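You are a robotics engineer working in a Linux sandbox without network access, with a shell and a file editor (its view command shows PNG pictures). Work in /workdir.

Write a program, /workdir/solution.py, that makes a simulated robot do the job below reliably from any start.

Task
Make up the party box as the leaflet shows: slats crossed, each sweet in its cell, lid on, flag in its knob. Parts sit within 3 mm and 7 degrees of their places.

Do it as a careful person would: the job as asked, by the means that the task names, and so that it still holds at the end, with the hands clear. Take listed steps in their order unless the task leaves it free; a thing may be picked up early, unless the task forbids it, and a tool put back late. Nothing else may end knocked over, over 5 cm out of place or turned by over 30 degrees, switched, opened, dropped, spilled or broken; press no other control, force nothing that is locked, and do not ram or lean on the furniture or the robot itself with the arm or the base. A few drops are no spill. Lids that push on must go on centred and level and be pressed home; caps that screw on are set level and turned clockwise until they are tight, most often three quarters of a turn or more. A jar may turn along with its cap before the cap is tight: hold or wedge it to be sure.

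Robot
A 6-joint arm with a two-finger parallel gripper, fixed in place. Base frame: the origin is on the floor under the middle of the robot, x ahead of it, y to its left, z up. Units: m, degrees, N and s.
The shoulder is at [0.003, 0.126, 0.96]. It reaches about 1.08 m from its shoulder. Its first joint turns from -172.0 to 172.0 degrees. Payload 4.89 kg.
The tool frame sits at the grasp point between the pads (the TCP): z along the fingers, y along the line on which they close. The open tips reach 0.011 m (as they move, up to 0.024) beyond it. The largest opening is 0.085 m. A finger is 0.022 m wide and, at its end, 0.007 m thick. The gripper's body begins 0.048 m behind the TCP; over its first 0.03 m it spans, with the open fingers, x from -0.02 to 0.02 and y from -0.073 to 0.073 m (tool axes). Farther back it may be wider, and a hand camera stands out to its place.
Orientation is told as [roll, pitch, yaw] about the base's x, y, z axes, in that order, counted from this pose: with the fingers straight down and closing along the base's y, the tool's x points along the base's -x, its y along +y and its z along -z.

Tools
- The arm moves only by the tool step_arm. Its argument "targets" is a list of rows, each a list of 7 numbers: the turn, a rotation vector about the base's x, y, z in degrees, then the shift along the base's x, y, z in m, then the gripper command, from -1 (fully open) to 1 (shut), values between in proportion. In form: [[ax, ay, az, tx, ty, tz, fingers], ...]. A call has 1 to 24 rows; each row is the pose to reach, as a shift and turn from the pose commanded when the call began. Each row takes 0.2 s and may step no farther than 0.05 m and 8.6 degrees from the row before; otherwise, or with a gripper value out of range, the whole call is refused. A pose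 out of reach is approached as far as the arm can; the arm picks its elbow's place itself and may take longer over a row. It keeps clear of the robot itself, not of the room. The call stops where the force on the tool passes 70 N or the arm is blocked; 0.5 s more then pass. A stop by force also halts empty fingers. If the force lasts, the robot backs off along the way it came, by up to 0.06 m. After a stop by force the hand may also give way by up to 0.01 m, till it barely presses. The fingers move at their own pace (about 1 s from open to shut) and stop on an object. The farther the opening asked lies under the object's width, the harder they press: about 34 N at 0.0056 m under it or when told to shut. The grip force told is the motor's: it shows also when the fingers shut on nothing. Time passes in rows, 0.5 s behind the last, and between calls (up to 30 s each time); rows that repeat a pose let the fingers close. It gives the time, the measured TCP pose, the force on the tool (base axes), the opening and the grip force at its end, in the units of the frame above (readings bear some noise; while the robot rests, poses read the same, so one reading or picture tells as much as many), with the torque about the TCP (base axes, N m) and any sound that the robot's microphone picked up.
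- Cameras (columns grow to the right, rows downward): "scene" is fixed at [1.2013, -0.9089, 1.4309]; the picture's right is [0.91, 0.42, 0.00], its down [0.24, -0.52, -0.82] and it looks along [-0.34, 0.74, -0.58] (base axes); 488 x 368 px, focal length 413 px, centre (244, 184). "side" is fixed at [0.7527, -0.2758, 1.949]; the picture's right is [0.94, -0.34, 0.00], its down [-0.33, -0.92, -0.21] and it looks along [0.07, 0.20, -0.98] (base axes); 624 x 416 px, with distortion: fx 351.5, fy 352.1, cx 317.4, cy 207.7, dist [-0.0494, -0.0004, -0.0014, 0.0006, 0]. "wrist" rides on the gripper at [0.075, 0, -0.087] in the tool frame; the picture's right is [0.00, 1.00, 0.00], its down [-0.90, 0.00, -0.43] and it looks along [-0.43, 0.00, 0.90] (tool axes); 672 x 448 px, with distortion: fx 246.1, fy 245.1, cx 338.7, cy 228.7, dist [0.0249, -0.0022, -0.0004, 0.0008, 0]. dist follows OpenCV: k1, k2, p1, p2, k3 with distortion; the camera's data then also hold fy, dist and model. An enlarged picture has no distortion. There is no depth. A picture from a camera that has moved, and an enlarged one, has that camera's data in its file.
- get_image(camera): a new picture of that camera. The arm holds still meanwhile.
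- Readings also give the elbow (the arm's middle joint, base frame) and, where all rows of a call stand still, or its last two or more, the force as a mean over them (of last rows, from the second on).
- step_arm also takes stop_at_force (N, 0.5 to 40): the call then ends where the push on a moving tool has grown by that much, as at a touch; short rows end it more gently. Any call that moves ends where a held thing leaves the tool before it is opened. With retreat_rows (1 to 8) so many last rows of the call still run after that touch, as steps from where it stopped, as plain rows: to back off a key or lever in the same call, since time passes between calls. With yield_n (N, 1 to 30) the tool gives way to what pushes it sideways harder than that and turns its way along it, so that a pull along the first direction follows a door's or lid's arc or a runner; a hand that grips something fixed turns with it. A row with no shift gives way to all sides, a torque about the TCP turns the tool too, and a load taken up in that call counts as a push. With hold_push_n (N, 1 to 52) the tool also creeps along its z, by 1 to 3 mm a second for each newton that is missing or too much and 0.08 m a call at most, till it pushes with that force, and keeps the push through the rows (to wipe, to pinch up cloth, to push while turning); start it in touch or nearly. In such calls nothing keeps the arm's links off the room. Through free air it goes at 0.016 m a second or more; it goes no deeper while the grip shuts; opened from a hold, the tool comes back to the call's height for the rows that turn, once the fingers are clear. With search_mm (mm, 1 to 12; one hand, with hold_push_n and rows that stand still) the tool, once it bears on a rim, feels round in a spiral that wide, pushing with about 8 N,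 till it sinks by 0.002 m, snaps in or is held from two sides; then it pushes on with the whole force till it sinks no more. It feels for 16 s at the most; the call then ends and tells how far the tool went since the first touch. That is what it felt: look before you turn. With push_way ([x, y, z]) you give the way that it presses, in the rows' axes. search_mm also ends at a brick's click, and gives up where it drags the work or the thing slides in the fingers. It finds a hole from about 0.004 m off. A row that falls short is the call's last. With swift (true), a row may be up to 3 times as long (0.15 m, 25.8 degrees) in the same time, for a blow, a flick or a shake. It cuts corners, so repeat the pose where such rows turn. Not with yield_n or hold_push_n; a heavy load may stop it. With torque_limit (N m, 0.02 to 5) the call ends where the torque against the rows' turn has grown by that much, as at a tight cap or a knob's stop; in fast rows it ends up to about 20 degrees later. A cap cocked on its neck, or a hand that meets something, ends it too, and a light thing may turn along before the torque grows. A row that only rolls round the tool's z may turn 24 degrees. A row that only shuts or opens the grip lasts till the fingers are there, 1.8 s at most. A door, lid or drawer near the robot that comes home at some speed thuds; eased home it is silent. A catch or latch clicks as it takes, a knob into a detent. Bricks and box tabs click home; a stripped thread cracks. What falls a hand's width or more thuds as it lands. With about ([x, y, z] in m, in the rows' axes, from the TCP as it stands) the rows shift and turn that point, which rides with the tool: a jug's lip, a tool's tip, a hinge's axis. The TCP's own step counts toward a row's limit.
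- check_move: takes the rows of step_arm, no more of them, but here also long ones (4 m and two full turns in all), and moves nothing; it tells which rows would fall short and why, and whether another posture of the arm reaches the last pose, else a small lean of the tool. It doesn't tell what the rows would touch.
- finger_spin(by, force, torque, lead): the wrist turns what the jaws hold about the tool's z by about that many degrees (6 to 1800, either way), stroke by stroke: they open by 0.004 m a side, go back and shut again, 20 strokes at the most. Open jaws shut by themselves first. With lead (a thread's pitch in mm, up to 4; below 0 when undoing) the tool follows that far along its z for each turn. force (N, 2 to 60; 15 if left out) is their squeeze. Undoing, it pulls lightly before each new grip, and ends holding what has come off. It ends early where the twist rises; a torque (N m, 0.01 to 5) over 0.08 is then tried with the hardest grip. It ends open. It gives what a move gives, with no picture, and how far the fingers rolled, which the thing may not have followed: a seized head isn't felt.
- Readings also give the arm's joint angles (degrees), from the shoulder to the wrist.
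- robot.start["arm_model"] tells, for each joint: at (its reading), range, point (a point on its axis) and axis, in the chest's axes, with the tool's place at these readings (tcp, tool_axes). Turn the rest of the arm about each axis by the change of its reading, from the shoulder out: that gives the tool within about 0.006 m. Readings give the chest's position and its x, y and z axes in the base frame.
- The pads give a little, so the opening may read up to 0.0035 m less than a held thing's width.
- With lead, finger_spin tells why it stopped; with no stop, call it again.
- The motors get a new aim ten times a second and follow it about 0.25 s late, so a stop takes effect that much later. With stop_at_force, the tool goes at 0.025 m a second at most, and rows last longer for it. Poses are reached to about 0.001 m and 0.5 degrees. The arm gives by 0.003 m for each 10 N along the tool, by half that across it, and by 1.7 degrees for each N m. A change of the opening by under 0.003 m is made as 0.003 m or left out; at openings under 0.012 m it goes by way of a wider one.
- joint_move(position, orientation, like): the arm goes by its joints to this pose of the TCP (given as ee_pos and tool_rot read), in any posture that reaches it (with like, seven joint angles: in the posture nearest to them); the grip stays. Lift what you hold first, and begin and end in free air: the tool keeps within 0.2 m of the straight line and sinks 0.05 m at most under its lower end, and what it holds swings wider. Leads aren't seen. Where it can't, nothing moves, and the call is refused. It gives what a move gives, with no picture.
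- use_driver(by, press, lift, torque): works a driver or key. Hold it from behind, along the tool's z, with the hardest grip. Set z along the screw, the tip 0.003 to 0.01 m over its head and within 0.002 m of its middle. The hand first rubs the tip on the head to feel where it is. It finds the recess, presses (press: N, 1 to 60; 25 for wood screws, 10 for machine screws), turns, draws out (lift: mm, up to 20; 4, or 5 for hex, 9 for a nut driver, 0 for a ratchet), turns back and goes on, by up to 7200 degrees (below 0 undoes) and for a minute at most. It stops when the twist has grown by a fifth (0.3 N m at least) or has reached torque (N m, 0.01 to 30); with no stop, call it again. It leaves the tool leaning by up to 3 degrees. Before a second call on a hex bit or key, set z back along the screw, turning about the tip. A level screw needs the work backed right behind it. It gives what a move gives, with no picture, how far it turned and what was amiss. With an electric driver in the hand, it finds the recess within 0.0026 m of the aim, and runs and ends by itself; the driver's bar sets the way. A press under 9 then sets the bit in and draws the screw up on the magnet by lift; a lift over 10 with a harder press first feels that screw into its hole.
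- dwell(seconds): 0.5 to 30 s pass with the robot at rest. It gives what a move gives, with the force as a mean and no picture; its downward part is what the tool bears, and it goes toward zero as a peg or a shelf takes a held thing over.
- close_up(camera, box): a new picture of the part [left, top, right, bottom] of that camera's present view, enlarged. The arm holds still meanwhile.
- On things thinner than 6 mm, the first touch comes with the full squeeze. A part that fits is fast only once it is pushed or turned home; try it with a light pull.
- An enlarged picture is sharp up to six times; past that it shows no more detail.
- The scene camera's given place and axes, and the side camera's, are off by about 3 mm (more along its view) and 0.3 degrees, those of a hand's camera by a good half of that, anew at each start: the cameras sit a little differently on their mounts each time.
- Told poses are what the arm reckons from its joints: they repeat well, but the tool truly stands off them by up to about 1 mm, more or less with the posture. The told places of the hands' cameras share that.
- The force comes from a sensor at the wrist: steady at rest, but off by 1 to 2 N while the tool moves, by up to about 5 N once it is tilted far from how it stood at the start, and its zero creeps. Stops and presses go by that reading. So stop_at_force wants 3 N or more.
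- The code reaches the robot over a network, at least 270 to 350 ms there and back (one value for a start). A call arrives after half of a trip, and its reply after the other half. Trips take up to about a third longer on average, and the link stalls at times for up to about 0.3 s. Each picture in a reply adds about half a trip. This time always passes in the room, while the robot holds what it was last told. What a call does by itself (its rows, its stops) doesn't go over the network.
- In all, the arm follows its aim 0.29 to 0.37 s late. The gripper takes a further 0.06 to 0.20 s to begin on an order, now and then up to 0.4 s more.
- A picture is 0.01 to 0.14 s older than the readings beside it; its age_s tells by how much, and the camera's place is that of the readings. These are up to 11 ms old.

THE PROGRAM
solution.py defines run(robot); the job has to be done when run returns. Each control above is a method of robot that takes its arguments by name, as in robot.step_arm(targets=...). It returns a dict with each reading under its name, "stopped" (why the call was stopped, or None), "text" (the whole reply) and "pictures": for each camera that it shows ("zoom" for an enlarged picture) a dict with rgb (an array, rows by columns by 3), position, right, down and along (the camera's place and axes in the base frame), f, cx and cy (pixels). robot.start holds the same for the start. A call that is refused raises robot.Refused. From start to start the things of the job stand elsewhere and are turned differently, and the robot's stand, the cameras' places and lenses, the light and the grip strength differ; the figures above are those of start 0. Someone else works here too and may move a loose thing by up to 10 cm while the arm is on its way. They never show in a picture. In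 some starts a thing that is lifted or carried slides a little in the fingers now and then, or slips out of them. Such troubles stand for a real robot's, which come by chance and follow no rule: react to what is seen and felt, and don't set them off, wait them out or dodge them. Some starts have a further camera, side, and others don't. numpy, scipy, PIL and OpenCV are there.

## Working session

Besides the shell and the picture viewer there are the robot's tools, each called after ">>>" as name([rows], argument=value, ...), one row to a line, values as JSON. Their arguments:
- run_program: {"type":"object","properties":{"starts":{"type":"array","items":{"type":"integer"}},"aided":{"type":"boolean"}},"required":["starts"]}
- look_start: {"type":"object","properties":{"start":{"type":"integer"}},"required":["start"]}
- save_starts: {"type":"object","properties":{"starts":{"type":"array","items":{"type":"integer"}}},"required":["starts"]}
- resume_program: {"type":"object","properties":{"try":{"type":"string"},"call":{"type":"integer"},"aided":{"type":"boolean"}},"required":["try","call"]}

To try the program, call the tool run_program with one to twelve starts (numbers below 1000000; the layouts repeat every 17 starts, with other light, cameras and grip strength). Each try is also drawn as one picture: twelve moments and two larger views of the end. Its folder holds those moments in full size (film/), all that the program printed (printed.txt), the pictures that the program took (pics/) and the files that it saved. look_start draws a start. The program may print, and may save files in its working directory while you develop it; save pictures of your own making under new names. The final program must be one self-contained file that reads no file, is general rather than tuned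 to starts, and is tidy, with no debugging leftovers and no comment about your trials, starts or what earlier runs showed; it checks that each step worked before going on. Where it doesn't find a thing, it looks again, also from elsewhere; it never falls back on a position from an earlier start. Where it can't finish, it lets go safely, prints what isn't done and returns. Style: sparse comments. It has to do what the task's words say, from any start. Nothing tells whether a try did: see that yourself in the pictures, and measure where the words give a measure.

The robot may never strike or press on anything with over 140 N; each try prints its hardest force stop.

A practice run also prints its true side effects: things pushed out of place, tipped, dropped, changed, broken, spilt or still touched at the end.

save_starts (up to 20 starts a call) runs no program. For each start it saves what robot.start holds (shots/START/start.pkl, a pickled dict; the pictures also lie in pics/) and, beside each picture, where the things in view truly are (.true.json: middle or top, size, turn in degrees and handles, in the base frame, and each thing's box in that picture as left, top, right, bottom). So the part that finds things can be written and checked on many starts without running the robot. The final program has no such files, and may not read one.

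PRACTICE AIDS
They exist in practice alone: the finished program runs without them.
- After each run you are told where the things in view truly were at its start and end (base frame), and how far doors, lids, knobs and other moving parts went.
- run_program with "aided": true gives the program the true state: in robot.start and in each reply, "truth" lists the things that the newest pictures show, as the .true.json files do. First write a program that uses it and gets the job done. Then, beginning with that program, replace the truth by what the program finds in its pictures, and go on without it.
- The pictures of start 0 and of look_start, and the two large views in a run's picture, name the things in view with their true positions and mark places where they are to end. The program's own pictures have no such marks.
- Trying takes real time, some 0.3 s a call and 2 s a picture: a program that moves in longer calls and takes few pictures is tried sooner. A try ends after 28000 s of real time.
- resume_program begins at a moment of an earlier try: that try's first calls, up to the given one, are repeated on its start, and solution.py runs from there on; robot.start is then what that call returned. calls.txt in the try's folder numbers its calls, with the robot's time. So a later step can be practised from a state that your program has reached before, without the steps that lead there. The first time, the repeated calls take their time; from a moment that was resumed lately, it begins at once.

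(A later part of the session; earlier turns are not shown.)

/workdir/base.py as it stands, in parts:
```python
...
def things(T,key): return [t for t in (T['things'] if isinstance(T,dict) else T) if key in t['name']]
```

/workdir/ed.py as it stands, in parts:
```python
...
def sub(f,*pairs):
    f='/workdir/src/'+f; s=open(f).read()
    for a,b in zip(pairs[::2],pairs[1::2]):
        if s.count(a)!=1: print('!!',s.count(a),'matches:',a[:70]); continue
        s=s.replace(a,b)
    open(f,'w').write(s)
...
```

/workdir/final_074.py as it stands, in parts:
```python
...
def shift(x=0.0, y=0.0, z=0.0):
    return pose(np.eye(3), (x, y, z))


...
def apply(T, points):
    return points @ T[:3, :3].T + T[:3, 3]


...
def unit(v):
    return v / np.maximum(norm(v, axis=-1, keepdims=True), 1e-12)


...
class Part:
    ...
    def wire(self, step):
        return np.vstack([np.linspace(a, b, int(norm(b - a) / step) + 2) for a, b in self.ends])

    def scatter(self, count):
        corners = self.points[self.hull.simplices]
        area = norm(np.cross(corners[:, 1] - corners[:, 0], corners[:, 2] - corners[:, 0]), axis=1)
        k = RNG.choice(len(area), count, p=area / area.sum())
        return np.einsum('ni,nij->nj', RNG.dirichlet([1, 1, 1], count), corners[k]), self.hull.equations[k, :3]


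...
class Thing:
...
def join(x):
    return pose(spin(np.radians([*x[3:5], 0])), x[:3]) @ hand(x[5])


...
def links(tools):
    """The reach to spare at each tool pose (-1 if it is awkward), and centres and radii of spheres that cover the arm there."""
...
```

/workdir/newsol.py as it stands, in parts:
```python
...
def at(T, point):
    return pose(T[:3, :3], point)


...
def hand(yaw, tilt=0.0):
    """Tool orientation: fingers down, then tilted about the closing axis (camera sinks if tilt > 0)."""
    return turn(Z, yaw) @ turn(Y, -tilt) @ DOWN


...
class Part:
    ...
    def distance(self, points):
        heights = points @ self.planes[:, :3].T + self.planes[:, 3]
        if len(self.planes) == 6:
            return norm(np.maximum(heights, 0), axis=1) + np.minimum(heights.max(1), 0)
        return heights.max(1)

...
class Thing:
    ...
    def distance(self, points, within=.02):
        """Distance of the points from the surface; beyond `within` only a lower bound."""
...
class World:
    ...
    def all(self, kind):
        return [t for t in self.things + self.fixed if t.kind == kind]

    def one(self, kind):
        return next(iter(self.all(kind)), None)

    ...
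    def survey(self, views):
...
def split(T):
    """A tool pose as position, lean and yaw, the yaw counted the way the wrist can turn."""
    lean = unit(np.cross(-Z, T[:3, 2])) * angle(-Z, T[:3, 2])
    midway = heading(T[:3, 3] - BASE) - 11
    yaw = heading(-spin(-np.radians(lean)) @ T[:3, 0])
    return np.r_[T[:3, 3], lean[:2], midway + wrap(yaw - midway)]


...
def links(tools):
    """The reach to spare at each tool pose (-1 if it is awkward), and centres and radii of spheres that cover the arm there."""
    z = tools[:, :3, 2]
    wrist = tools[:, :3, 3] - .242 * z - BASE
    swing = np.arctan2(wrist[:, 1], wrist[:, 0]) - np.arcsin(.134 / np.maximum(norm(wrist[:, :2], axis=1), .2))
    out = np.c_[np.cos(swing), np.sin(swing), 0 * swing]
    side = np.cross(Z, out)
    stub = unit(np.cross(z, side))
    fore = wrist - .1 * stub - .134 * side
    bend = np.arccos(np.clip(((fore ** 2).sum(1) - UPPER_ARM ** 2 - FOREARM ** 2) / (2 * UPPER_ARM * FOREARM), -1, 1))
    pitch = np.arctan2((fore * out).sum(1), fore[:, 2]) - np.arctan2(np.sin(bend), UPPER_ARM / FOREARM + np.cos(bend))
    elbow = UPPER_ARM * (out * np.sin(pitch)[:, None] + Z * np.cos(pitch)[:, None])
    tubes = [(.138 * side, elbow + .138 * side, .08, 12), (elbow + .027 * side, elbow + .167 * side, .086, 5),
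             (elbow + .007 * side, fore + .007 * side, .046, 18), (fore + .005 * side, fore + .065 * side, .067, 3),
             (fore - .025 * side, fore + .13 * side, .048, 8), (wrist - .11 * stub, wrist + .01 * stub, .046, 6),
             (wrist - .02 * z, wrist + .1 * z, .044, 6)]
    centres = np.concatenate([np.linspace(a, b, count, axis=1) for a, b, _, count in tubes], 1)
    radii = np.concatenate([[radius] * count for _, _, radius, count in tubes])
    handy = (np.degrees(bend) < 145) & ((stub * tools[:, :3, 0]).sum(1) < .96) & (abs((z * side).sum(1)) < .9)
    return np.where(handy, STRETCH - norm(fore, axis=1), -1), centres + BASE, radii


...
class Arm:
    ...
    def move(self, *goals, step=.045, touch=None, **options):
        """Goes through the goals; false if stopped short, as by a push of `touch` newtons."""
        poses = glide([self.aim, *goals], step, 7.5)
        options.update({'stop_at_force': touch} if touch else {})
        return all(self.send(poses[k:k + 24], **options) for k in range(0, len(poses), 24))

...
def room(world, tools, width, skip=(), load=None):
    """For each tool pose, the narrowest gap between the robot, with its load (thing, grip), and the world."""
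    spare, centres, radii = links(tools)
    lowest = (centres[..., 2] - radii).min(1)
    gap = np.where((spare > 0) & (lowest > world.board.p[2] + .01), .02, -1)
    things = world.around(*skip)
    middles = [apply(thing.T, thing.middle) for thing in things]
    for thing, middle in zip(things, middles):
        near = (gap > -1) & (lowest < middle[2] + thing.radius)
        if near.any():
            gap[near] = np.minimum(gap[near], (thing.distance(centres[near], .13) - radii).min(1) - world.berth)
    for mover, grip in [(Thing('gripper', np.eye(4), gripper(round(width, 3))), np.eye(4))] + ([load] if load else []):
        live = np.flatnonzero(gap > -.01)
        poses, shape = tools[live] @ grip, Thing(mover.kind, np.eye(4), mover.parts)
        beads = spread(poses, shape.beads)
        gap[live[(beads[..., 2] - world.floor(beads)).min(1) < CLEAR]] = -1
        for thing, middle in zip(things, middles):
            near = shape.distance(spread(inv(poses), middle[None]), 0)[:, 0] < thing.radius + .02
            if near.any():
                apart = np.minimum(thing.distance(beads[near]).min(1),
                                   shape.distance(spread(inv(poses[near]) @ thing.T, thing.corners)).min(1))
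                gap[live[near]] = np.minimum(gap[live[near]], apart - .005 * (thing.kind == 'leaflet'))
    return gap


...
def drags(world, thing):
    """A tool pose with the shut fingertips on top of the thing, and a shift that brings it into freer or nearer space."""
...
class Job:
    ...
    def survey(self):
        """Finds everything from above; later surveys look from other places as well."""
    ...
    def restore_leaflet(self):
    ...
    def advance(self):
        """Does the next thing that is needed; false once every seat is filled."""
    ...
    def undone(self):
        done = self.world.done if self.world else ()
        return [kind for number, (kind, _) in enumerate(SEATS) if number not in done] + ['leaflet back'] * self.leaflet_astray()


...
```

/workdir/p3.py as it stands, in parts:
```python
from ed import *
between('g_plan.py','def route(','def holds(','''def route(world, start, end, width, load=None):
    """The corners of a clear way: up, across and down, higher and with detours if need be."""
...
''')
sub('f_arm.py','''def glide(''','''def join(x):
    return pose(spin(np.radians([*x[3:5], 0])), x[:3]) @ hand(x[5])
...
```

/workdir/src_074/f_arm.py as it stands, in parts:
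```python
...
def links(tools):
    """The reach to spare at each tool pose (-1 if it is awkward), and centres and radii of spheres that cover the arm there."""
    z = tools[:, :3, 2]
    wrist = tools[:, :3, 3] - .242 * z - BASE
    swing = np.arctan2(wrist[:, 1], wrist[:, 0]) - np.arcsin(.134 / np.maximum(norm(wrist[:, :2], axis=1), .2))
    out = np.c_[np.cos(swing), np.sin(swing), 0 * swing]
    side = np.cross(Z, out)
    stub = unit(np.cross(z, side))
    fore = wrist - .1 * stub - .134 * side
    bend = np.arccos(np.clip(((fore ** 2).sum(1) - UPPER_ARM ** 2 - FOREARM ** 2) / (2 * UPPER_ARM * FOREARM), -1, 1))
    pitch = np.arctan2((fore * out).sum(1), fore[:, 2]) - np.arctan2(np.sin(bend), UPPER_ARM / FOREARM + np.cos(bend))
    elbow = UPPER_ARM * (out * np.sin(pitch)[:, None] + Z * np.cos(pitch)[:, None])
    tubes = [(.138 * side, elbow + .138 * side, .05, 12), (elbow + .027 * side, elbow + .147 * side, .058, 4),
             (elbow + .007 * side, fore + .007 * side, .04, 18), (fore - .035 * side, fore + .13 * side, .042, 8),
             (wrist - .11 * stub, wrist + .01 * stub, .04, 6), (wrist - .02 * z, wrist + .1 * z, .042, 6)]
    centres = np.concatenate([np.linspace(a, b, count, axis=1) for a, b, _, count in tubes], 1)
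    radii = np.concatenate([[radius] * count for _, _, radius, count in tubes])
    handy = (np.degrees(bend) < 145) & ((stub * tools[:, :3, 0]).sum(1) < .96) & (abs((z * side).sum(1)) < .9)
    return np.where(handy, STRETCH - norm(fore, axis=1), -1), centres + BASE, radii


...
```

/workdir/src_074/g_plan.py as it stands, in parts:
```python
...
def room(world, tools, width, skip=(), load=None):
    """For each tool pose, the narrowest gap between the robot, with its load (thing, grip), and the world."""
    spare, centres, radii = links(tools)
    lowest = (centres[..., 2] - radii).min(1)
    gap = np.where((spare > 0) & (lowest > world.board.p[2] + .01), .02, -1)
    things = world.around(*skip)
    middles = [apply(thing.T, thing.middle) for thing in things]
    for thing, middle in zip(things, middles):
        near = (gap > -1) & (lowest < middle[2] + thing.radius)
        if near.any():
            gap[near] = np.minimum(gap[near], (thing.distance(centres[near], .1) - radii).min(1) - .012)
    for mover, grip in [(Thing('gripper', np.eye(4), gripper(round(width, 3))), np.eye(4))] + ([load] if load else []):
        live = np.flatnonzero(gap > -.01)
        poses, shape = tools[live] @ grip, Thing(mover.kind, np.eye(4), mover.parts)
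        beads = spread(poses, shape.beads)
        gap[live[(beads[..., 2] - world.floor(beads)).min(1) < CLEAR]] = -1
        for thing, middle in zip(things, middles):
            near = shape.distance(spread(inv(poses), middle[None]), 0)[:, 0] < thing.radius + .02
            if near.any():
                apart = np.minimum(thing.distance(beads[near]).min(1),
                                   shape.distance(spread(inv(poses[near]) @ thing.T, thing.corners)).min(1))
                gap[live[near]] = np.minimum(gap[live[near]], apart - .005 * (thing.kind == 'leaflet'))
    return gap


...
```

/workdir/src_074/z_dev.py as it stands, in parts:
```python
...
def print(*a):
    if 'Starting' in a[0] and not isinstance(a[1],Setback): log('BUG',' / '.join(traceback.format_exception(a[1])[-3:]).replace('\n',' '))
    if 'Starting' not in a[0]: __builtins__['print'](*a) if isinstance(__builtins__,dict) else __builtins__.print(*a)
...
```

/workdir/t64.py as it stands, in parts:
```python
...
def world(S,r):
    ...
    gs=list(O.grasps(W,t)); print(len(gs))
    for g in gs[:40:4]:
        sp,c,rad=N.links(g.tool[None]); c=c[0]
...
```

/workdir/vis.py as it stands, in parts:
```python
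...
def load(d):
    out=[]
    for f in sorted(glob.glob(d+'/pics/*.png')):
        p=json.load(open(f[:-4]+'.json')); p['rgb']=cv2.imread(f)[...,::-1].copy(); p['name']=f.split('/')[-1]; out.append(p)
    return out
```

```bash
cd /workdir; cat > t65.py <<'EOF'
import numpy as np
from final_074 import *
np.set_printoptions(precision=3,suppress=True,linewidth=200)
L=Thing('leaflet',shift(.56,-.18,.74))
P=apply(L.T,np.vstack([L.parts[0].wire(.002),L.parts[0].scatter(20000)[0]]))
for name,p,tilt in [('w1mid',(.697,.132,.936),-40.77),('fore20',(1.068,.264,.876),-62.84),('fore45',(.91,.16,.856),-62.08),('w1cap(no)',(.706,.224,.932),-48.4),('fore75',(.953,-.479,.862),-33.62),('w2',(.725,-.485,.937),-47.47),('elbow',(.9356,-.2374,.8345),0)]:
    T=join(np.array([*p,0,tilt,0])); c=links(T[None])[1][0]
    side=unit(c[41]-c[34]); fore=c[34]+.035*side; elbow=c[12]-.027*side; a=unit(fore-elbow); up=np.cross(a,side); up*=np.sign(up[2]); stub=unit(c[47]-c[42]); ua=unit(c[11]-c[0]); uu=np.cross(ua,side); uu*=np.sign(uu[2])
    print(name,'stub in fore frame',np.array([a,side,up])@stub)
    for g,(i,j),o,F in (('elbow',(0,16),elbow,(ua,side,uu)),('fore',(16,34),fore,(a,side,up)),('w1',(34,42),fore,(a,side,up)),('w2',(42,48),fore,(a,side,up))):
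        D=norm(P[:,None]-c[None,i:j],axis=2); k=np.unravel_index(D.argmin(),D.shape)
        if D.min()<.095: print('    ',g,'%.3f'%D.min(),'point',P[k[0]],'local(along,side,up)',np.array(F)@(P[k[0]]-o))
EOF
python t65.py
```

```text
w1mid stub in fore frame [-0.022  0.     1.   ]
     fore 0.069 point [0.511 0.006 1.004] local(along,side,up) [0.069 0.008 0.005]
     w1 0.069 point [0.511 0.01  1.004] local(along,side,up) [0.069 0.012 0.005]
fore20 stub in fore frame [0.089 0.    0.996]
     elbow 0.088 point [0.511 0.03  1.004] local(along,side,up) [ 0.024 -0.042 -0.049]
     fore 0.055 point [0.513 0.03  1.006] local(along,side,up) [-0.343 -0.043 -0.024]
fore45 stub in fore frame [-0.415 -0.     0.91 ]
     fore 0.036 point [0.513 0.026 1.006] local(along,side,up) [-0.185  0.008 -0.036]
     w1 0.064 point [0.598 0.03  0.85 ] local(along,side,up) [-0.01   0.008 -0.063]
w1cap(no) stub in fore frame [-0.203  0.     0.979]
     fore 0.065 point [0.511 0.03  1.004] local(along,side,up) [ 0.021 -0.054  0.005]
     w1 0.029 point [0.511 0.03  1.004] local(along,side,up) [ 0.021 -0.054  0.005]
fore75 stub in fore frame [ 0.823 -0.     0.568]
     elbow 0.081 point [ 0.511 -0.157  1.004] local(along,side,up) [ 0.015  0.176 -0.075]
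     fore 0.041 point [ 0.513 -0.382  1.006] local(along,side,up) [-0.202  0.007 -0.041]
w2 stub in fore frame [0.372 0.    0.928]
     w1 0.053 point [ 0.513 -0.39   1.006] local(along,side,up) [ 0.016  0.159 -0.042]
     w2 0.046 point [ 0.513 -0.39   1.006] local(along,side,up) [ 0.016  0.159 -0.042]
elbow stub in fore frame [ 1.    -0.     0.028]
     elbow 0.085 point [ 0.513 -0.028  1.006] local(along,side,up) [-0.005  0.157 -0.084]
     fore 0.079 point [ 0.513 -0.193  1.006] local(along,side,up) [-0.303  0.005 -0.079]
```

```bash
cd /workdir; python - <<'EOF'
from ed import sub
sub('f_arm.py',
'''    tubes = [(.138 * side, elbow + .138 * side, .08, 12), (elbow + .027 * side, elbow + .167 * side, .086, 5),
             (elbow + .007 * side, fore + .007 * side, .046, 18), (fore + .005 * side, fore + .065 * side, .067, 3),
             (fore - .025 * side, fore + .13 * side, .048, 8), (wrist - .11 * stub, wrist + .01 * stub, .046, 6),
             (wrist - .02 * z, wrist + .1 * z, .044, 6)]
''',
'''    tubes = [(.138 * side, elbow + .138 * side, .087, 12), (elbow + .007 * side, elbow + .138 * side, .076, 4),
             (elbow + .007 * side, fore + .007 * side, .042, 18), (fore + .007 * side, fore, .068, 1),
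             (fore - .035 * side, fore + .13 * side, .043, 8), (wrist - .1 * stub, wrist, .05, 6),
             (wrist - .02 * z, wrist + .1 * z, .043, 6)]
''')
EOF
cat src/[a-y]_*.py > newsol.py; sed -i 's/gs\[:40:4\]/gs[:10]/; s/c\[35\]/c[34]/' t64.py; python t64.py; rm prog_*; export OMP_NUM_THREADS=1 OPENBLAS_NUM_THREADS=1; timeout 150 python t62.py 2 newsol 9 13 15 16 12 2 4 11
```

```text
runs/056_start64/recs.pkl [ 1.095 -0.214  0.758] 99.57407801557342 [ 0.985  0.037 -0.166] [ 0.925 -0.079  0.758]
4
4.6 [   1.484  -39.972 -177.874] spare 0.004 lowest 0.828 34 flag 0.009 34 [ 0.803 -0.306  0.896]
4.6 [   4.962  -39.691 -172.874] spare 0.000 lowest 0.830 34 flag 0.019 34 [ 0.802 -0.318  0.898]
7.2 [   1.484  -39.972 -177.874] spare 0.005 lowest 0.829 34 flag 0.011 34 [ 0.802 -0.306  0.897]
7.6 [   4.962  -39.691 -172.874] spare 0.002 lowest 0.832 34 flag 0.020 34 [ 0.801 -0.318  0.9  ]
[0, 1, 2, 3, 4, 5, 6, 7, 8, 9, 10, 11, 12, 13, 14, 15, 16]
4 new sl sl sl sl ch4 ch ch ch co co st fu fu li fl 12s
9 new sl sl sl sl ch7 ch ch ch co co* co* co st fu fu li fl 19s
2 new sl sl sl sl ch ch ch L ch* ch* ch co co st fu fu li fl 33s
11 new sl sl sl sl ch ch L ch ch co co4 st fu fu li fl 12s
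12 new sl sl sl sl ch ch L ch6 ch4 co co* co* co st fu fu li fl 17s
13 new sl sl sl sl ch ch L ch ch* ch* ch co co st fu fu li fl 14s
15 new sl sl sl sl ch ch ch L ch4 co co st fu fu li fl 11s
16 new sl sl sl sl ch ch ch4 L ch4 co co st fu fu li fl 13s
```

```bash
cd /workdir; cat > t66.py <<'EOF'
from t64 import *
B=pickle.load(open('B.pkl','rb'))
for n in (13,12,11,10):
    W=world(N,B[n][1]); L=W.one('leaflet')
    t=max([t for t in W.things if t.kind in N.CELLS],key=lambda t:t.p[0])
    for aside in (0,1):
        if aside: L.T=L.T@N.shift(-.03,-.49)
        try: tool,move=N.drags(W,t); print(n,t.p,aside,N.split(tool)[3:],move[:3,3])
        except N.Setback as e: print(n,t.p,aside,e)
EOF
python t66.py; cp newsol.py solution.py; cat >> solution.py <<'EOF'

_run, _renew, _carry = run, World.renew, Job.carry_out
class Stop(BaseException): pass
def renew(s, kind, views):
    if kind == 'leaflet' and not s.all(kind):
        s.things.append(Thing(kind, shift(.56, -.18, .74))); s.refuted += [Thing(kind, shift(.56, -.18, .74))] * 3
    _renew(s, kind, views)
    if kind == 'leaflet': print('leaflet', s.one(kind).p.round(3), len(s.refuted))
def carry(s, plan):
    _carry(s, plan); print('carried', plan.thing.kind, plan.goal.seat)
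    if s.world.one('leaflet').p[2] < .1:
        s.restore_leaflet(); s.survey(); print(s.advance(), s.undone()); raise Stop
World.renew, Job.carry_out = renew, carry
def run(robot):
    robot.step_arm(targets=[[0, 0, 0, 0, 0, 0, 0]])
    robot.start = robot.step_arm(targets=[[0, 0, 0, -.01 * k, 0, .02 * k, 0] for k in range(1, 9)])
    try: _run(robot)
    except Stop: pass
EOF
```

```text
13 [ 1.095 -0.214  0.758] 0 no way to move the chocolate
13 [ 1.095 -0.214  0.758] 1 no way to move the chocolate
12 [1.093 0.046 0.756] 0 no way to move the coconut
12 [1.093 0.046 0.756] 1 [  10.886  -30.091 -160.112] [-0.032 -0.024  0.   ]
11 [ 1.086 -0.078  0.757] 0 no way to move the coconut
11 [ 1.086 -0.078  0.757] 1 [ -8.772 -30.774 -15.911] [-0.038  0.012  0.   ]
10 [ 0.918 -0.013  0.757] 0 [  -4.552    6.578 -145.317] [-0.04  -0.003  0.   ]
10 [ 0.918 -0.013  0.757] 1 [ -5.398  -5.904 -42.438] [-0.032 -0.023  0.   ]
```

>>> resume_program(try="075_start227", call=161)

```text
start 227: the program ran to its end; ended at 6345 s after 1737 calls; force stops 1, the hardest at 78 N; side effects: sweets leaflet on the floor; picture: runs/083_start227/film.png
truly, at the start (base frame, m): divider slat middle [0.81, 0.115, 0.764], turned -180.0 degrees; divider slat middle [0.81, 0.155, 0.764], turned -180.0 degrees; divider slat middle [0.81, 0.195, 0.764], turned -180.0 degrees; divider slat middle [0.81, 0.235, 0.764], turned -180.0 degrees; chocolate sweet middle [1.041, 0.067, 0.756], turned 98.0 degrees; chocolate sweet middle [0.775, 0.311, 0.757], turned -11.0 degrees; chocolate sweet middle [0.693, -0.076, 0.769], turned 161.0 degrees; chocolate sweet middle [0.966, -0.414, 0.769], turned -125.0 degrees; coconut sweet middle [1.029, -0.037, 0.757], turned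 -105.0 degrees; coconut sweet middle [0.814, -0.013, 0.769], turned 14.0 degrees; peanut fudge middle [0.877, -0.045, 0.768], turned -12.0 degrees; peanut fudge middle [0.745, -0.011, 0.768], turned 122.0 degrees; strawberry sweet middle [0.84, 0.316, 0.757], turned -49.0 degrees; window lid middle [0.822, -0.507, 0.785], turned 173.0 degrees; little flag middle [0.76, -0.342, 0.794], turned 90.0 degrees; sweets leaflet middle [0.56, -0.18, 0.873], turned 90.0 degrees
truly, at the end (base frame, m): divider slat middle [0.693, 0.26, 0.758], turned -118.0 degrees; divider slat middle [0.846, -0.201, 0.764], turned -92.0 degrees; divider slat middle [0.668, -0.498, 0.753], turned 89.0 degrees; divider slat middle [0.874, -0.231, 0.764], turned 177.0 degrees; chocolate sweet middle [1.041, 0.067, 0.757], turned 98.0 degrees; chocolate sweet middle [0.728, -0.084, 0.769], turned -30.0 degrees; chocolate sweet middle [0.905, 0.257, 0.769], turned -114.0 degrees; chocolate sweet middle [0.954, -0.374, 0.769], turned -124.0 degrees; coconut sweet middle [1.029, -0.037, 0.757], turned -105.0 degrees; coconut sweet middle [0.8, 0.022, 0.769], turned 17.0 degrees; peanut fudge middle [0.868, -0.005, 0.768], turned -11.0 degrees; peanut fudge middle [0.761, -0.001, 0.768], turned 129.0 degrees; strawberry sweet middle [0.84, 0.317, 0.757], turned -50.0 degrees; window lid middle [0.812, -0.469, 0.785], turned 174.0 degrees; little flag middle [0.746, -0.305, 0.794], turned 91.0 degrees; sweets box middle [0.751, 0.135, 0.775], turned 119.0 degrees
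rom what is there: the slat is not where it was
leaflet [ 0.556 -0.178  0.74 ] 1
Starting over from what is there: the slat is not where it was
leaflet [ 0.556 -0.178  0.74 ] 2
Starting over from what is there: not everything is in sight
leaflet [ 0.556 -0.178  0.74 ] 2
Starting over from what is there: the slat is not where it was
leaflet [ 0.556 -0.178  0.74 ] 3
Starting over from what is there: the slat is not where it was
leaflet [ 0.556 -0.178  0.74 ] 4
Starting over from what is there: the slat is not where it was
leaflet [ 0.556 -0.178  0.74 ] 5
Starting over from what is there: not everything is in sight
leaflet [ 0.556 -0.178  0.74 ] 5
carried slat None
carried slat None
carried slat None
carried slat None
carried slat None
carried slat None
Starting over from what is there: it slipped out of the fingers
leaflet [ 0.556 -0.178  0.74 ] 0
Starting over from what is there: the slat does not go in
leaflet [ 0.556 -0.178  0.74 ] 0
Starting over from what is there: the slat is not where it was
leaflet [ 0.556 -0.178  0.74 ] 1
Starting over from what is there: the slat is not where it was
leaflet [ 0.556 -0.178  0.74 ] 2
Starting over from what is there: the slat is not where it was
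leaflet [ 0.556 -0.178  0.74 ] 3
Starting over from what is there: the slat is not where it was
leaflet [ 0.556 -0.178  0.74 ] 4
Starting over from what is there: the slat is not where it was
leaflet [ 0.556 -0.178  0.74 ] 5
Starting over from what is there: the slat is not where it was
leaflet [ 0.556 -0.178  0.74 ] 6
Starting over from what is there: not everything is in sight
leaflet [ 0.556 -0.178  0.74 ] 6
Starting over from what is there: the slat has moved
leaflet [ 0.556 -0.178  0.74 ] 6
Starting over from what is there: not everything is in sight
leaflet [ 0.556 -0.178  0.74 ] 6
Starting over from what is there: the slat does not go in
leaflet [ 0.556 -0.178  0.74 ] 0
Starting over from what is there: the slat is not where it was
leaflet [ 0.556 -0.178  0.74 ] 1
Starting over from what is there: not everything is in sight
leaflet [ 0.556 -0.178  0.74 ] 1
Starting over from what is there: the slat is not where it was
leaflet [ 0.556 -0.178  0.74 ] 2
Starting over from what is there: the slat is not where it was
leaflet [ 0.556 -0.178  0.74 ] 3
Starting over from what is there: the slat is not where it was
leaflet [ 0.556 -0.178  0.74 ] 4
Not done: slat, slat, slat, slat, chocolate, chocolate, chocolate, chocolate, coconut, coconut, strawberry, fudge, fudge, lid, flag
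```

```bash
cd /workdir; head -12 runs/083_start227/printed.txt; for r in runs/074_* runs/075_*; do echo $r $(ls -l --time-style=+%H:%M $r/pics/*wrist.png | awk '{print $6}' | sort | sed -n '1p;$p') $(stat -c %y $r/film.png | cut -c12-16); done
rm -rf src_083; cp -r src src_083; rm -rf src; cp -r src_074 src; python - <<'EOF'
from ed import sub
sub('f_arm.py',
'''    tubes = [(.138 * side, elbow + .138 * side, .05, 12), (elbow + .027 * side, elbow + .147 * side, .058, 4),
             (elbow + .007 * side, fore + .007 * side, .04, 18), (fore - .035 * side, fore + .13 * side, .042, 8),
             (wrist - .11 * stub, wrist + .01 * stub, .04, 6), (wrist - .02 * z, wrist + .1 * z, .042, 6)]
''',
'''    tubes = [(.138 * side, elbow + .138 * side, .087, 12), (elbow + .007 * side, elbow + .138 * side, .076, 4),
             (elbow + .007 * side, fore + .007 * side, .04, 18), (fore + .007 * side, fore, .06, 1),
             (fore - .035 * side, fore + .13 * side, .042, 8), (wrist - .11 * stub, wrist + .01 * stub, .042, 6),
             (wrist - .02 * z, wrist + .1 * z, .042, 6)]
''')
sub('g_plan.py','thing.distance(centres[near], .1)','thing.distance(centres[near], .13)')
EOF
diff -r src src_074; ./mk.sh final; cp solution.py newsol.py; cp solution.py final_084.py; md5sum solution.py; python t64.py | tail -5
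python - <<'EOF'
import numpy as np, newsol as N, final_074 as O
for S in (O,N):
    W=S.World(S.Thing('board',S.shift(.83,-.18,.752))); W.things=[S.Thing('leaflet',S.shift(.56,-.18,.74))]
    print(S.__name__,'gap at the pose that knocked the leaflet',S.room(W,S.at(S.hand(0),(.9356,-.2374,.8345))[None],.04))
EOF
```

```text
leaflet [ 0.56 -0.18  0.74] 3
Starting over from what is there: the arm did not get there
leaflet [ 0.56 -0.18  0.74] 0
Starting over from what is there: no clear way for the arm
leaflet [ 0.56 -0.18  0.74] 0
Starting over from what is there: the box has moved
leaflet [ 0.56 -0.18  0.74] 0
Starting over from what is there: not everything is in sight
leaflet [ 0.56 -0.18  0.74] 0
Starting over from what is there: the slat had to be drawn clear
leaflet [ 0.56 -0.18  0.74] 0
Starting over from what is there: the slat could not be gripped
runs/074_start215 00:00 00:00 00:00
runs/074_start216 00:00 00:00 00:00
runs/074_start218 00:00 00:00 00:00
runs/074_start219 00:00 00:00 00:00
runs/074_start220 00:00 00:00 00:00
runs/074_start225 00:00 00:00 00:00
runs/075_start221 00:00 00:00 00:00
runs/075_start222 00:00 00:00 00:00
runs/075_start223 00:00 00:00 00:00
runs/075_start224 00:00 00:00 00:00
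runs/075_start226 00:00 00:00 00:00
runs/075_start227 00:00 00:00 00:00
diff -r src/f_arm.py src_074/f_arm.py
40,43c40,42
<     tubes = [(.138 * side, elbow + .138 * side, .087, 12), (elbow + .007 * side, elbow + .138 * side, .076, 4),
<              (elbow + .007 * side, fore + .007 * side, .04, 18), (fore + .007 * side, fore, .06, 1),
<              (fore - .035 * side, fore + .13 * side, .042, 8), (wrist - .11 * stub, wrist + .01 * stub, .042, 6),
<              (wrist - .02 * z, wrist + .1 * z, .042, 6)]
---
>     tubes = [(.138 * side, elbow + .138 * side, .05, 12), (elbow + .027 * side, elbow + .147 * side, .058, 4),
>              (elbow + .007 * side, fore + .007 * side, .04, 18), (fore - .035 * side, fore + .13 * side, .042, 8),
>              (wrist - .11 * stub, wrist + .01 * stub, .04, 6), (wrist - .02 * z, wrist + .1 * z, .042, 6)]
diff -r src/g_plan.py src_074/g_plan.py
22c22
<             gap[near] = np.minimum(gap[near], (thing.distance(centres[near], .13) - radii).min(1) - .012)
---
>             gap[near] = np.minimum(gap[near], (thing.distance(centres[near], .1) - radii).min(1) - .012)
1820 solution.py
51e08fd3506221c91d87629d47301fd1  solution.py
4
4.6 [   1.484  -39.972 -177.874] spare 0.004 lowest 0.836 34 flag 0.017 34 [ 0.803 -0.306  0.896]
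4.6 [   4.962  -39.691 -172.874] spare 0.000 lowest 0.838 54 flag 0.022 39 [ 0.802 -0.318  0.898]
7.2 [   1.484  -39.972 -177.874] spare 0.005 lowest 0.837 34 flag 0.019 34 [ 0.802 -0.306  0.897]
7.6 [   4.962  -39.691 -172.874] spare 0.002 lowest 0.839 54 flag 0.023 39 [ 0.801 -0.318  0.9  ]
final_074 gap at the pose that knocked the leaflet [0.01497484]
newsol gap at the pose that knocked the leaflet [-0.01297761]
```

View /workdir/runs/083_start227/film.png

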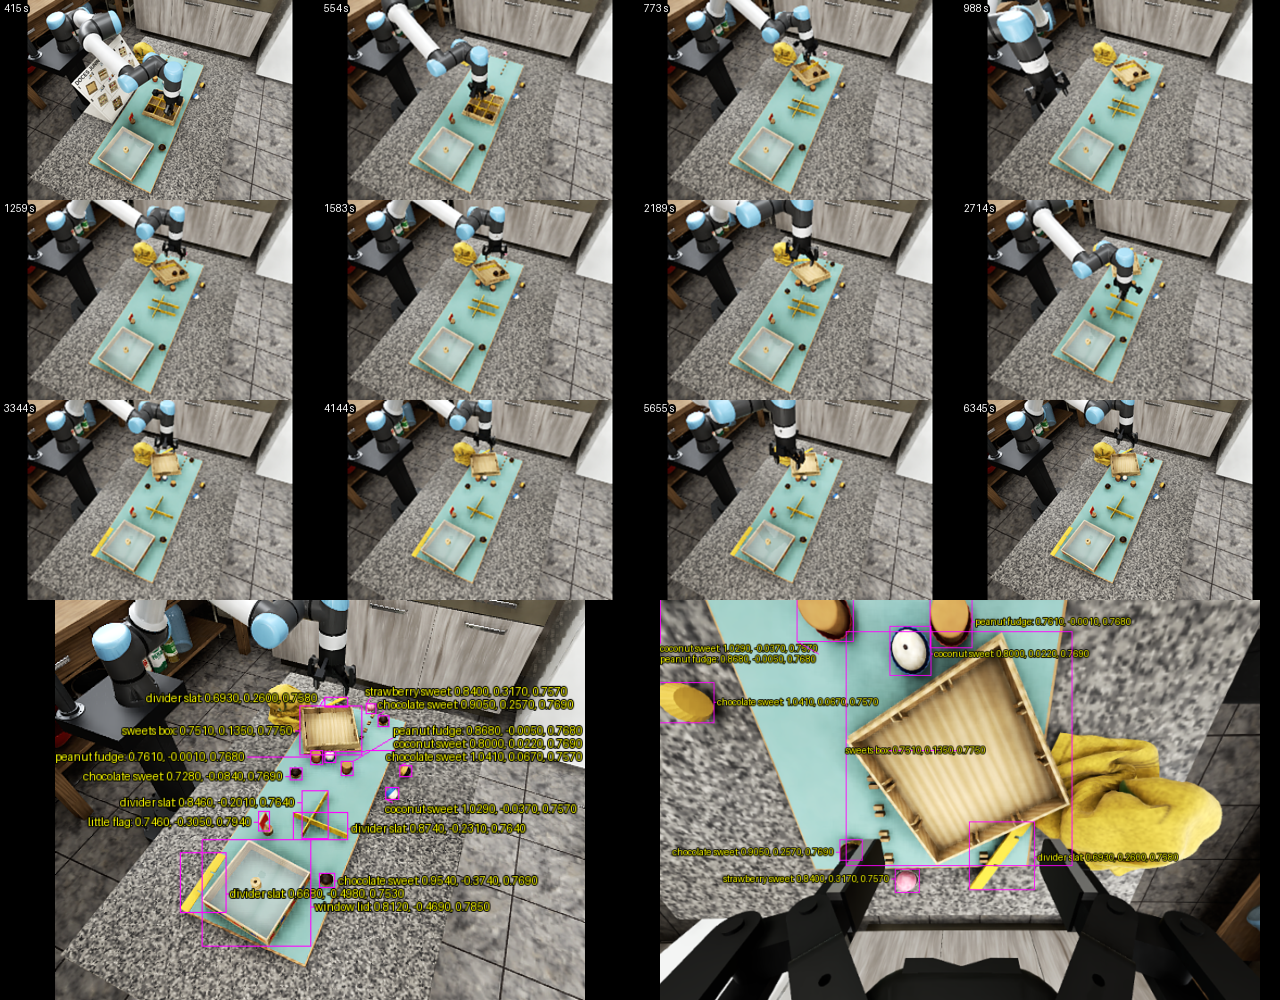

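>>> run_program(starts=[244,234,233,235,230], aided=false)

```text
start 244: the program ran to its end; ended at 3019 s after 983 calls; force stops 0; side effects: none; picture: runs/084_start244/film.png
truly, at the start (base frame, m): divider slat middle [0.81, 0.115, 0.764], turned -180.0 degrees; divider slat middle [0.81, 0.155, 0.764], turned -180.0 degrees; divider slat middle [0.81, 0.195, 0.764], turned -180.0 degrees; divider slat middle [0.81, 0.235, 0.764], turned -180.0 degrees; chocolate sweet middle [1.041, 0.067, 0.756], turned 98.0 degrees; chocolate sweet middle [0.775, 0.311, 0.757], turned -11.0 degrees; chocolate sweet middle [0.693, -0.076, 0.769], turned 161.0 degrees; chocolate sweet middle [0.966, -0.414, 0.769], turned -125.0 degrees; coconut sweet middle [1.029, -0.037, 0.757], turned -105.0 degrees; coconut sweet middle [0.814, -0.013, 0.769], turned 14.0 degrees; peanut fudge middle [0.877, -0.045, 0.768], turned -12.0 degrees; peanut fudge middle [0.745, -0.011, 0.768], turned 122.0 degrees; strawberry sweet middle [0.84, 0.316, 0.757], turned -49.0 degrees; window lid middle [0.822, -0.507, 0.785], turned 173.0 degrees; little flag middle [0.76, -0.342, 0.794], turned 90.0 degrees; sweets leaflet middle [0.56, -0.18, 0.873], turned 90.0 degrees
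truly, at the end (base frame, m): divider slat middle [0.848, -0.18, 0.77], turned -90.0 degrees; divider slat middle [0.904, -0.18, 0.77], turned 90.0 degrees; divider slat middle [0.876, -0.208, 0.77], turned -180.0 degrees; divider slat middle [0.876, -0.151, 0.77], turned -180.0 degrees; chocolate sweet middle [0.821, -0.236, 0.775], turned 146.0 degrees; chocolate sweet middle [0.931, -0.123, 0.775], turned -21.0 degrees; chocolate sweet middle [0.82, -0.124, 0.775], turned 171.0 degrees; chocolate sweet middle [0.933, -0.237, 0.775], turned -125.0 degrees; coconut sweet middle [0.82, -0.18, 0.775], turned 166.0 degrees; coconut sweet middle [0.932, -0.18, 0.775], turned -72.0 degrees; peanut fudge middle [0.877, -0.236, 0.774], turned -48.0 degrees; peanut fudge middle [0.876, -0.123, 0.774], turned 141.0 degrees; strawberry sweet middle [0.876, -0.18, 0.775], turned -50.0 degrees; window lid middle [0.878, -0.181, 0.791], turned -180.0 degrees; little flag middle [0.877, -0.18, 0.849], turned 90.0 degrees; sweets leaflet middle [0.557, -0.182, 0.873], turned 90.0 degrees
Starting over from what is there: the chocolate is not where it was
Starting over from what is there: the chocolate had to be drawn clear
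Starting over from what is there: the chocolate had to be drawn clear
Starting over from what is there: the chocolate had to be drawn clear
Starting over from what is there: the chocolate had to be drawn clear
Starting over from what is there: the chocolate had to be drawn clear
Starting over from what is there: the chocolate had to be drawn clear
Starting over from what is there: the chocolate had to be drawn clear
Starting over from what is there: the chocolate had to be drawn clear
Starting over from what is there: the chocolate had to be drawn clear
Starting over from what is there: the chocolate had to be drawn clear
Starting over from what is there: the chocolate had to be drawn clear
Starting over from what is there: the chocolate had to be drawn clear
The party box is made up.

start 234: the program ran to its end; ended at 4958 s after 1907 calls; force stops 0; side effects: none; picture: runs/084_start234/film.png
truly, at the start (base frame, m): divider slat middle [0.86, 0.215, 0.764], turned -180.0 degrees; divider slat middle [0.86, 0.255, 0.764], turned -180.0 degrees; divider slat middle [0.86, 0.295, 0.764], turned -180.0 degrees; divider slat middle [0.86, 0.335, 0.764], turned -180.0 degrees; chocolate sweet middle [1.047, 0.089, 0.769], turned 86.0 degrees; chocolate sweet middle [0.92, 0.145, 0.769], turned 90.0 degrees; chocolate sweet middle [0.786, -0.001, 0.769], turned 46.0 degrees; chocolate sweet middle [1.094, -0.216, 0.756], turned -89.0 degrees; coconut sweet middle [0.981, 0.082, 0.769], turned -89.0 degrees; coconut sweet middle [0.784, 0.087, 0.769], turned -79.0 degrees; peanut fudge middle [0.899, 0.058, 0.768], turned 2.0 degrees; peanut fudge middle [0.749, 0.171, 0.768], turned -94.0 degrees; strawberry sweet middle [0.788, 0.396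, 0.757], turned -29.0 degrees; window lid middle [0.878, -0.418, 0.785], turned -78.0 degrees; little flag middle [0.81, -0.242, 0.794], turned 90.0 degrees; sweets leaflet middle [0.606, -0.092, 0.873], turned 90.0 degrees
truly, at the end (base frame, m): divider slat middle [0.981, -0.045, 0.77], turned -82.0 degrees; divider slat middle [0.925, -0.053, 0.77], turned -82.0 degrees; divider slat middle [0.957, -0.077, 0.77], turned -172.0 degrees; divider slat middle [0.948, -0.022, 0.77], turned -172.0 degrees; chocolate sweet middle [1.016, -0.097, 0.775], turned 64.0 degrees; chocolate sweet middle [0.905, -0.114, 0.775], turned 77.0 degrees; chocolate sweet middle [0.889, -0.004, 0.775], turned 20.0 degrees; chocolate sweet middle [0.999, 0.014, 0.775], turned -44.0 degrees; coconut sweet middle [1.008, -0.042, 0.775], turned -80.0 degrees; coconut sweet middle [0.897, -0.057, 0.775], turned -59.0 degrees; peanut fudge middle [0.944, 0.005, 0.774], turned 38.0 degrees; peanut fudge middle [0.961, -0.105, 0.774], turned -138.0 degrees; strawberry sweet middle [0.953, -0.049, 0.775], turned -9.0 degrees; window lid middle [0.954, -0.049, 0.791], turned -81.0 degrees; little flag middle [0.955, -0.052, 0.849], turned 61.0 degrees; sweets leaflet middle [0.602, -0.092, 0.873], turned 90.0 degrees
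ould not be gripped
Starting over from what is there: the lid could not be gripped
Starting over from what is there: the lid could not be gripped
Starting over from what is there: the lid could not be gripped
Starting over from what is there: no clear way for the arm
Starting over from what is there: the lid could not be gripped
Starting over from what is there: the lid could not be gripped
Starting over from what is there: the lid could not be gripped
Starting over from what is there: the lid could not be gripped
Starting over from what is there: the lid has moved
Starting over from what is there: no clear way for the arm
Starting over from what is there: the lid could not be gripped
Starting over from what is there: not everything is in sight
Starting over from what is there: the lid could not be gripped
Starting over from what is there: no clear way for the arm
Starting over from what is there: no clear way for the arm
Starting over from what is there: the lid could not be gripped
Starting over from what is there: the lid could not be gripped
Starting over from what is there: the lid could not be gripped
Starting over from what is there: no clear way for the arm
Starting over from what is there: the lid could not be gripped
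Starting over from what is there: the lid could not be gripped
Starting over from what is there: the lid could not be gripped
Starting over from what is there: the lid could not be gripped
Starting over from what is there: no clear way for the arm
Starting over from what is there: the lid could not be gripped
Starting over from what is there: the lid could not be gripped
Starting over from what is there: the lid could not be gripped
Starting over from what is there: no clear way for the arm
Starting over from what is there: the lid could not be gripped
Starting over from what is there: the lid could not be gripped
Starting over from what is there: the lid could not be gripped
Starting over from what is there: the lid could not be gripped
Starting over from what is there: no clear way for the arm
Starting over from what is there: the lid could not be gripped
Starting over from what is there: the lid could not be gripped
Starting over from what is there: the lid could not be gripped
Starting over from what is there: the lid could not be gripped
Starting over from what is there: no clear way for the arm
Starting over from what is there: the lid could not be gripped
Starting over from what is there: the lid has moved
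Not done: lid, flag

start 233: the program ran to its end; ended at 1154 s after 473 calls; force stops 0; side effects: none; picture: runs/084_start233/film.png
truly, at the start (base frame, m): divider slat middle [0.86, 0.165, 0.764], turned -180.0 degrees; divider slat middle [0.86, 0.205, 0.764], turned -180.0 degrees; divider slat middle [0.86, 0.245, 0.764], turned -180.0 degrees; divider slat middle [0.86, 0.285, 0.764], turned -180.0 degrees; chocolate sweet middle [1.072, -0.046, 0.757], turned 99.0 degrees; chocolate sweet middle [0.908, 0.125, 0.769], turned 101.0 degrees; chocolate sweet middle [0.78, -0.045, 0.769], turned 29.0 degrees; chocolate sweet middle [1.002, -0.422, 0.769], turned -39.0 degrees; coconut sweet middle [1.094, 0.044, 0.757], turned 166.0 degrees; coconut sweet middle [0.864, 0.024, 0.769], turned 125.0 degrees; peanut fudge middle [0.92, 0.025, 0.768], turned 90.0 degrees; peanut fudge middle [0.748, 0.102, 0.768], turned -143.0 degrees; strawberry sweet middle [0.85, 0.095, 0.769], turned 90.0 degrees; window lid middle [0.85, -0.45, 0.785], turned 90.0 degrees; little flag middle [0.81, -0.292, 0.794], turned 90.0 degrees; yellow t-shirt middle [0.612, 0.246, 0.772], its own corners (two of the hem, then the upper outer ends) [[0.691, 0.25, 0.741], [0.619, 0.242, 0.741], [0.563, 0.344, 0.741], [0.667, 0.169, 0.741]], the middle of its top edge [0.528, 0.269, 0.745], 20% lying open
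truly, at the end (base frame, m): divider slat middle [0.899, -0.13, 0.77], turned -90.0 degrees; divider slat middle [0.956, -0.13, 0.77], turned 90.0 degrees; divider slat middle [0.928, -0.159, 0.77], turned 180.0 degrees; divider slat middle [0.928, -0.101, 0.77], turned 180.0 degrees; chocolate sweet middle [0.984, -0.187, 0.775], turned 92.0 degrees; chocolate sweet middle [0.872, -0.186, 0.775], turned 85.0 degrees; chocolate sweet middle [0.872, -0.074, 0.775], turned -2.0 degrees; chocolate sweet middle [0.985, -0.074, 0.775], turned -58.0 degrees; coconut sweet middle [0.984, -0.13, 0.775], turned 174.0 degrees; coconut sweet middle [0.871, -0.13, 0.775], turned 102.0 degrees; peanut fudge middle [0.928, -0.187, 0.774], turned 142.0 degrees; peanut fudge middle [0.928, -0.075, 0.774], turned -148.0 degrees; strawberry sweet middle [0.928, -0.13, 0.775], turned 58.0 degrees; window lid middle [0.929, -0.129, 0.791], turned 90.0 degrees; little flag middle [0.928, -0.13, 0.849], turned 90.0 degrees; sweets leaflet middle [0.61, -0.129, 0.873], turned 90.0 degrees
The party box is made up.

start 235: the program ran to its end; ended at 1036 s after 435 calls; force stops 0; side effects: none; picture: runs/084_start235/film.png
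truly, at the start (base frame, m): divider slat middle [0.81, 0.115, 0.764], turned 180.0 degrees; divider slat middle [0.81, 0.155, 0.764], turned 180.0 degrees; divider slat middle [0.81, 0.195, 0.764], turned 180.0 degrees; divider slat middle [0.81, 0.235, 0.764], turned 180.0 degrees; chocolate sweet middle [0.964, 0.028, 0.769], turned 69.0 degrees; chocolate sweet middle [0.794, -0.023, 0.769], turned 30.0 degrees; chocolate sweet middle [0.695, -0.073, 0.769], turned -160.0 degrees; chocolate sweet middle [0.852, -0.359, 0.769], turned 56.0 degrees; coconut sweet middle [1.035, 0.069, 0.757], turned -19.0 degrees; coconut sweet middle [0.763, 0.286, 0.757], turned -13.0 degrees; peanut fudge middle [0.87, -0.025, 0.768], turned 90.0 degrees; peanut fudge middle [0.782, 0.054, 0.768], turned -147.0 degrees; strawberry sweet middle [0.86, 0.279, 0.757], turned -29.0 degrees; window lid middle [0.845, -0.545, 0.785], turned 125.0 degrees; little flag middle [0.76, -0.343, 0.794], turned 90.0 degrees; yellow t-shirt middle [0.562, 0.196, 0.772], its own corners (two of the hem, then the upper outer ends) [[0.641, 0.2, 0.741], [0.569, 0.192, 0.741], [0.513, 0.294, 0.741], [0.617, 0.119, 0.741]], the middle of its top edge [0.478, 0.219, 0.745], 20% lying open
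truly, at the end (base frame, m): divider slat middle [0.848, -0.181, 0.77], turned -90.0 degrees; divider slat middle [0.905, -0.181, 0.77], turned 90.0 degrees; divider slat middle [0.877, -0.153, 0.77], turned -180.0 degrees; divider slat middle [0.877, -0.209, 0.77], turned -180.0 degrees; chocolate sweet middle [0.934, -0.237, 0.775], turned 100.0 degrees; chocolate sweet middle [0.933, -0.125, 0.775], turned 45.0 degrees; chocolate sweet middle [0.821, -0.237, 0.775], turned -172.0 degrees; chocolate sweet middle [0.821, -0.125, 0.775], turned 56.0 degrees; coconut sweet middle [0.821, -0.181, 0.775], turned -97.0 degrees; coconut sweet middle [0.933, -0.181, 0.775], turned -97.0 degrees; peanut fudge middle [0.877, -0.237, 0.774], turned 84.0 degrees; peanut fudge middle [0.878, -0.125, 0.774], turned -146.0 degrees; strawberry sweet middle [0.877, -0.181, 0.775], turned -25.0 degrees; window lid middle [0.877, -0.18, 0.791], turned -180.0 degrees; little flag middle [0.877, -0.179, 0.849], turned 90.0 degrees; sweets box middle [0.877, -0.181, 0.768], turned 90.0 degrees
The party box is made up.

start 230: the program ran to its end; ended at 1079 s after 434 calls; force stops 0; side effects: none; picture: runs/084_start230/film.png
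truly, at the start (base frame, m): divider slat middle [0.81, 0.165, 0.764], turned -180.0 degrees; divider slat middle [0.81, 0.205, 0.764], turned -180.0 degrees; divider slat middle [0.81, 0.245, 0.764], turned -180.0 degrees; divider slat middle [0.81, 0.285, 0.764], turned -180.0 degrees; chocolate sweet middle [0.973, 0.029, 0.769], turned -57.0 degrees; chocolate sweet middle [0.87, 0.095, 0.769], turned 90.0 degrees; chocolate sweet middle [0.732, -0.01, 0.769], turned -39.0 degrees; chocolate sweet middle [1.034, -0.091, 0.757], turned -115.0 degrees; coconut sweet middle [1.029, 0.1, 0.757], turned 96.0 degrees; coconut sweet middle [0.8, 0.025, 0.769], turned 90.0 degrees; peanut fudge middle [0.872, 0.01, 0.768], turned -109.0 degrees; peanut fudge middle [0.716, 0.11, 0.768], turned 44.0 degrees; strawberry sweet middle [0.8, 0.095, 0.769], turned 90.0 degrees; window lid middle [0.831, -0.47, 0.785], turned 90.0 degrees; little flag middle [0.76, -0.292, 0.794], turned 90.0 degrees; sweets leaflet middle [0.56, -0.13, 0.873], turned 90.0 degrees
truly, at the end (base frame, m): divider slat middle [0.906, -0.131, 0.77], turned 90.0 degrees; divider slat middle [0.849, -0.131, 0.77], turned -90.0 degrees; divider slat middle [0.877, -0.159, 0.77], turned 180.0 degrees; divider slat middle [0.877, -0.102, 0.77], turned -180.0 degrees; chocolate sweet middle [0.822, -0.075, 0.775], turned -56.0 degrees; chocolate sweet middle [0.822, -0.187, 0.775], turned 65.0 degrees; chocolate sweet middle [0.933, -0.076, 0.775], turned -11.0 degrees; chocolate sweet middle [0.933, -0.188, 0.775], turned -124.0 degrees; coconut sweet middle [0.821, -0.131, 0.775], turned -13.0 degrees; coconut sweet middle [0.933, -0.131, 0.775], turned 39.0 degrees; peanut fudge middle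 [0.877, -0.185, 0.774], turned -142.0 degrees; peanut fudge middle [0.877, -0.075, 0.774], turned 84.0 degrees; strawberry sweet middle [0.878, -0.131, 0.775], turned 56.0 degrees; window lid middle [0.877, -0.132, 0.791], turned 90.0 degrees; little flag middle [0.876, -0.131, 0.849], turned 90.0 degrees; sweets box middle [0.877, -0.131, 0.768], turned 90.0 degrees
The party box is made up.
```

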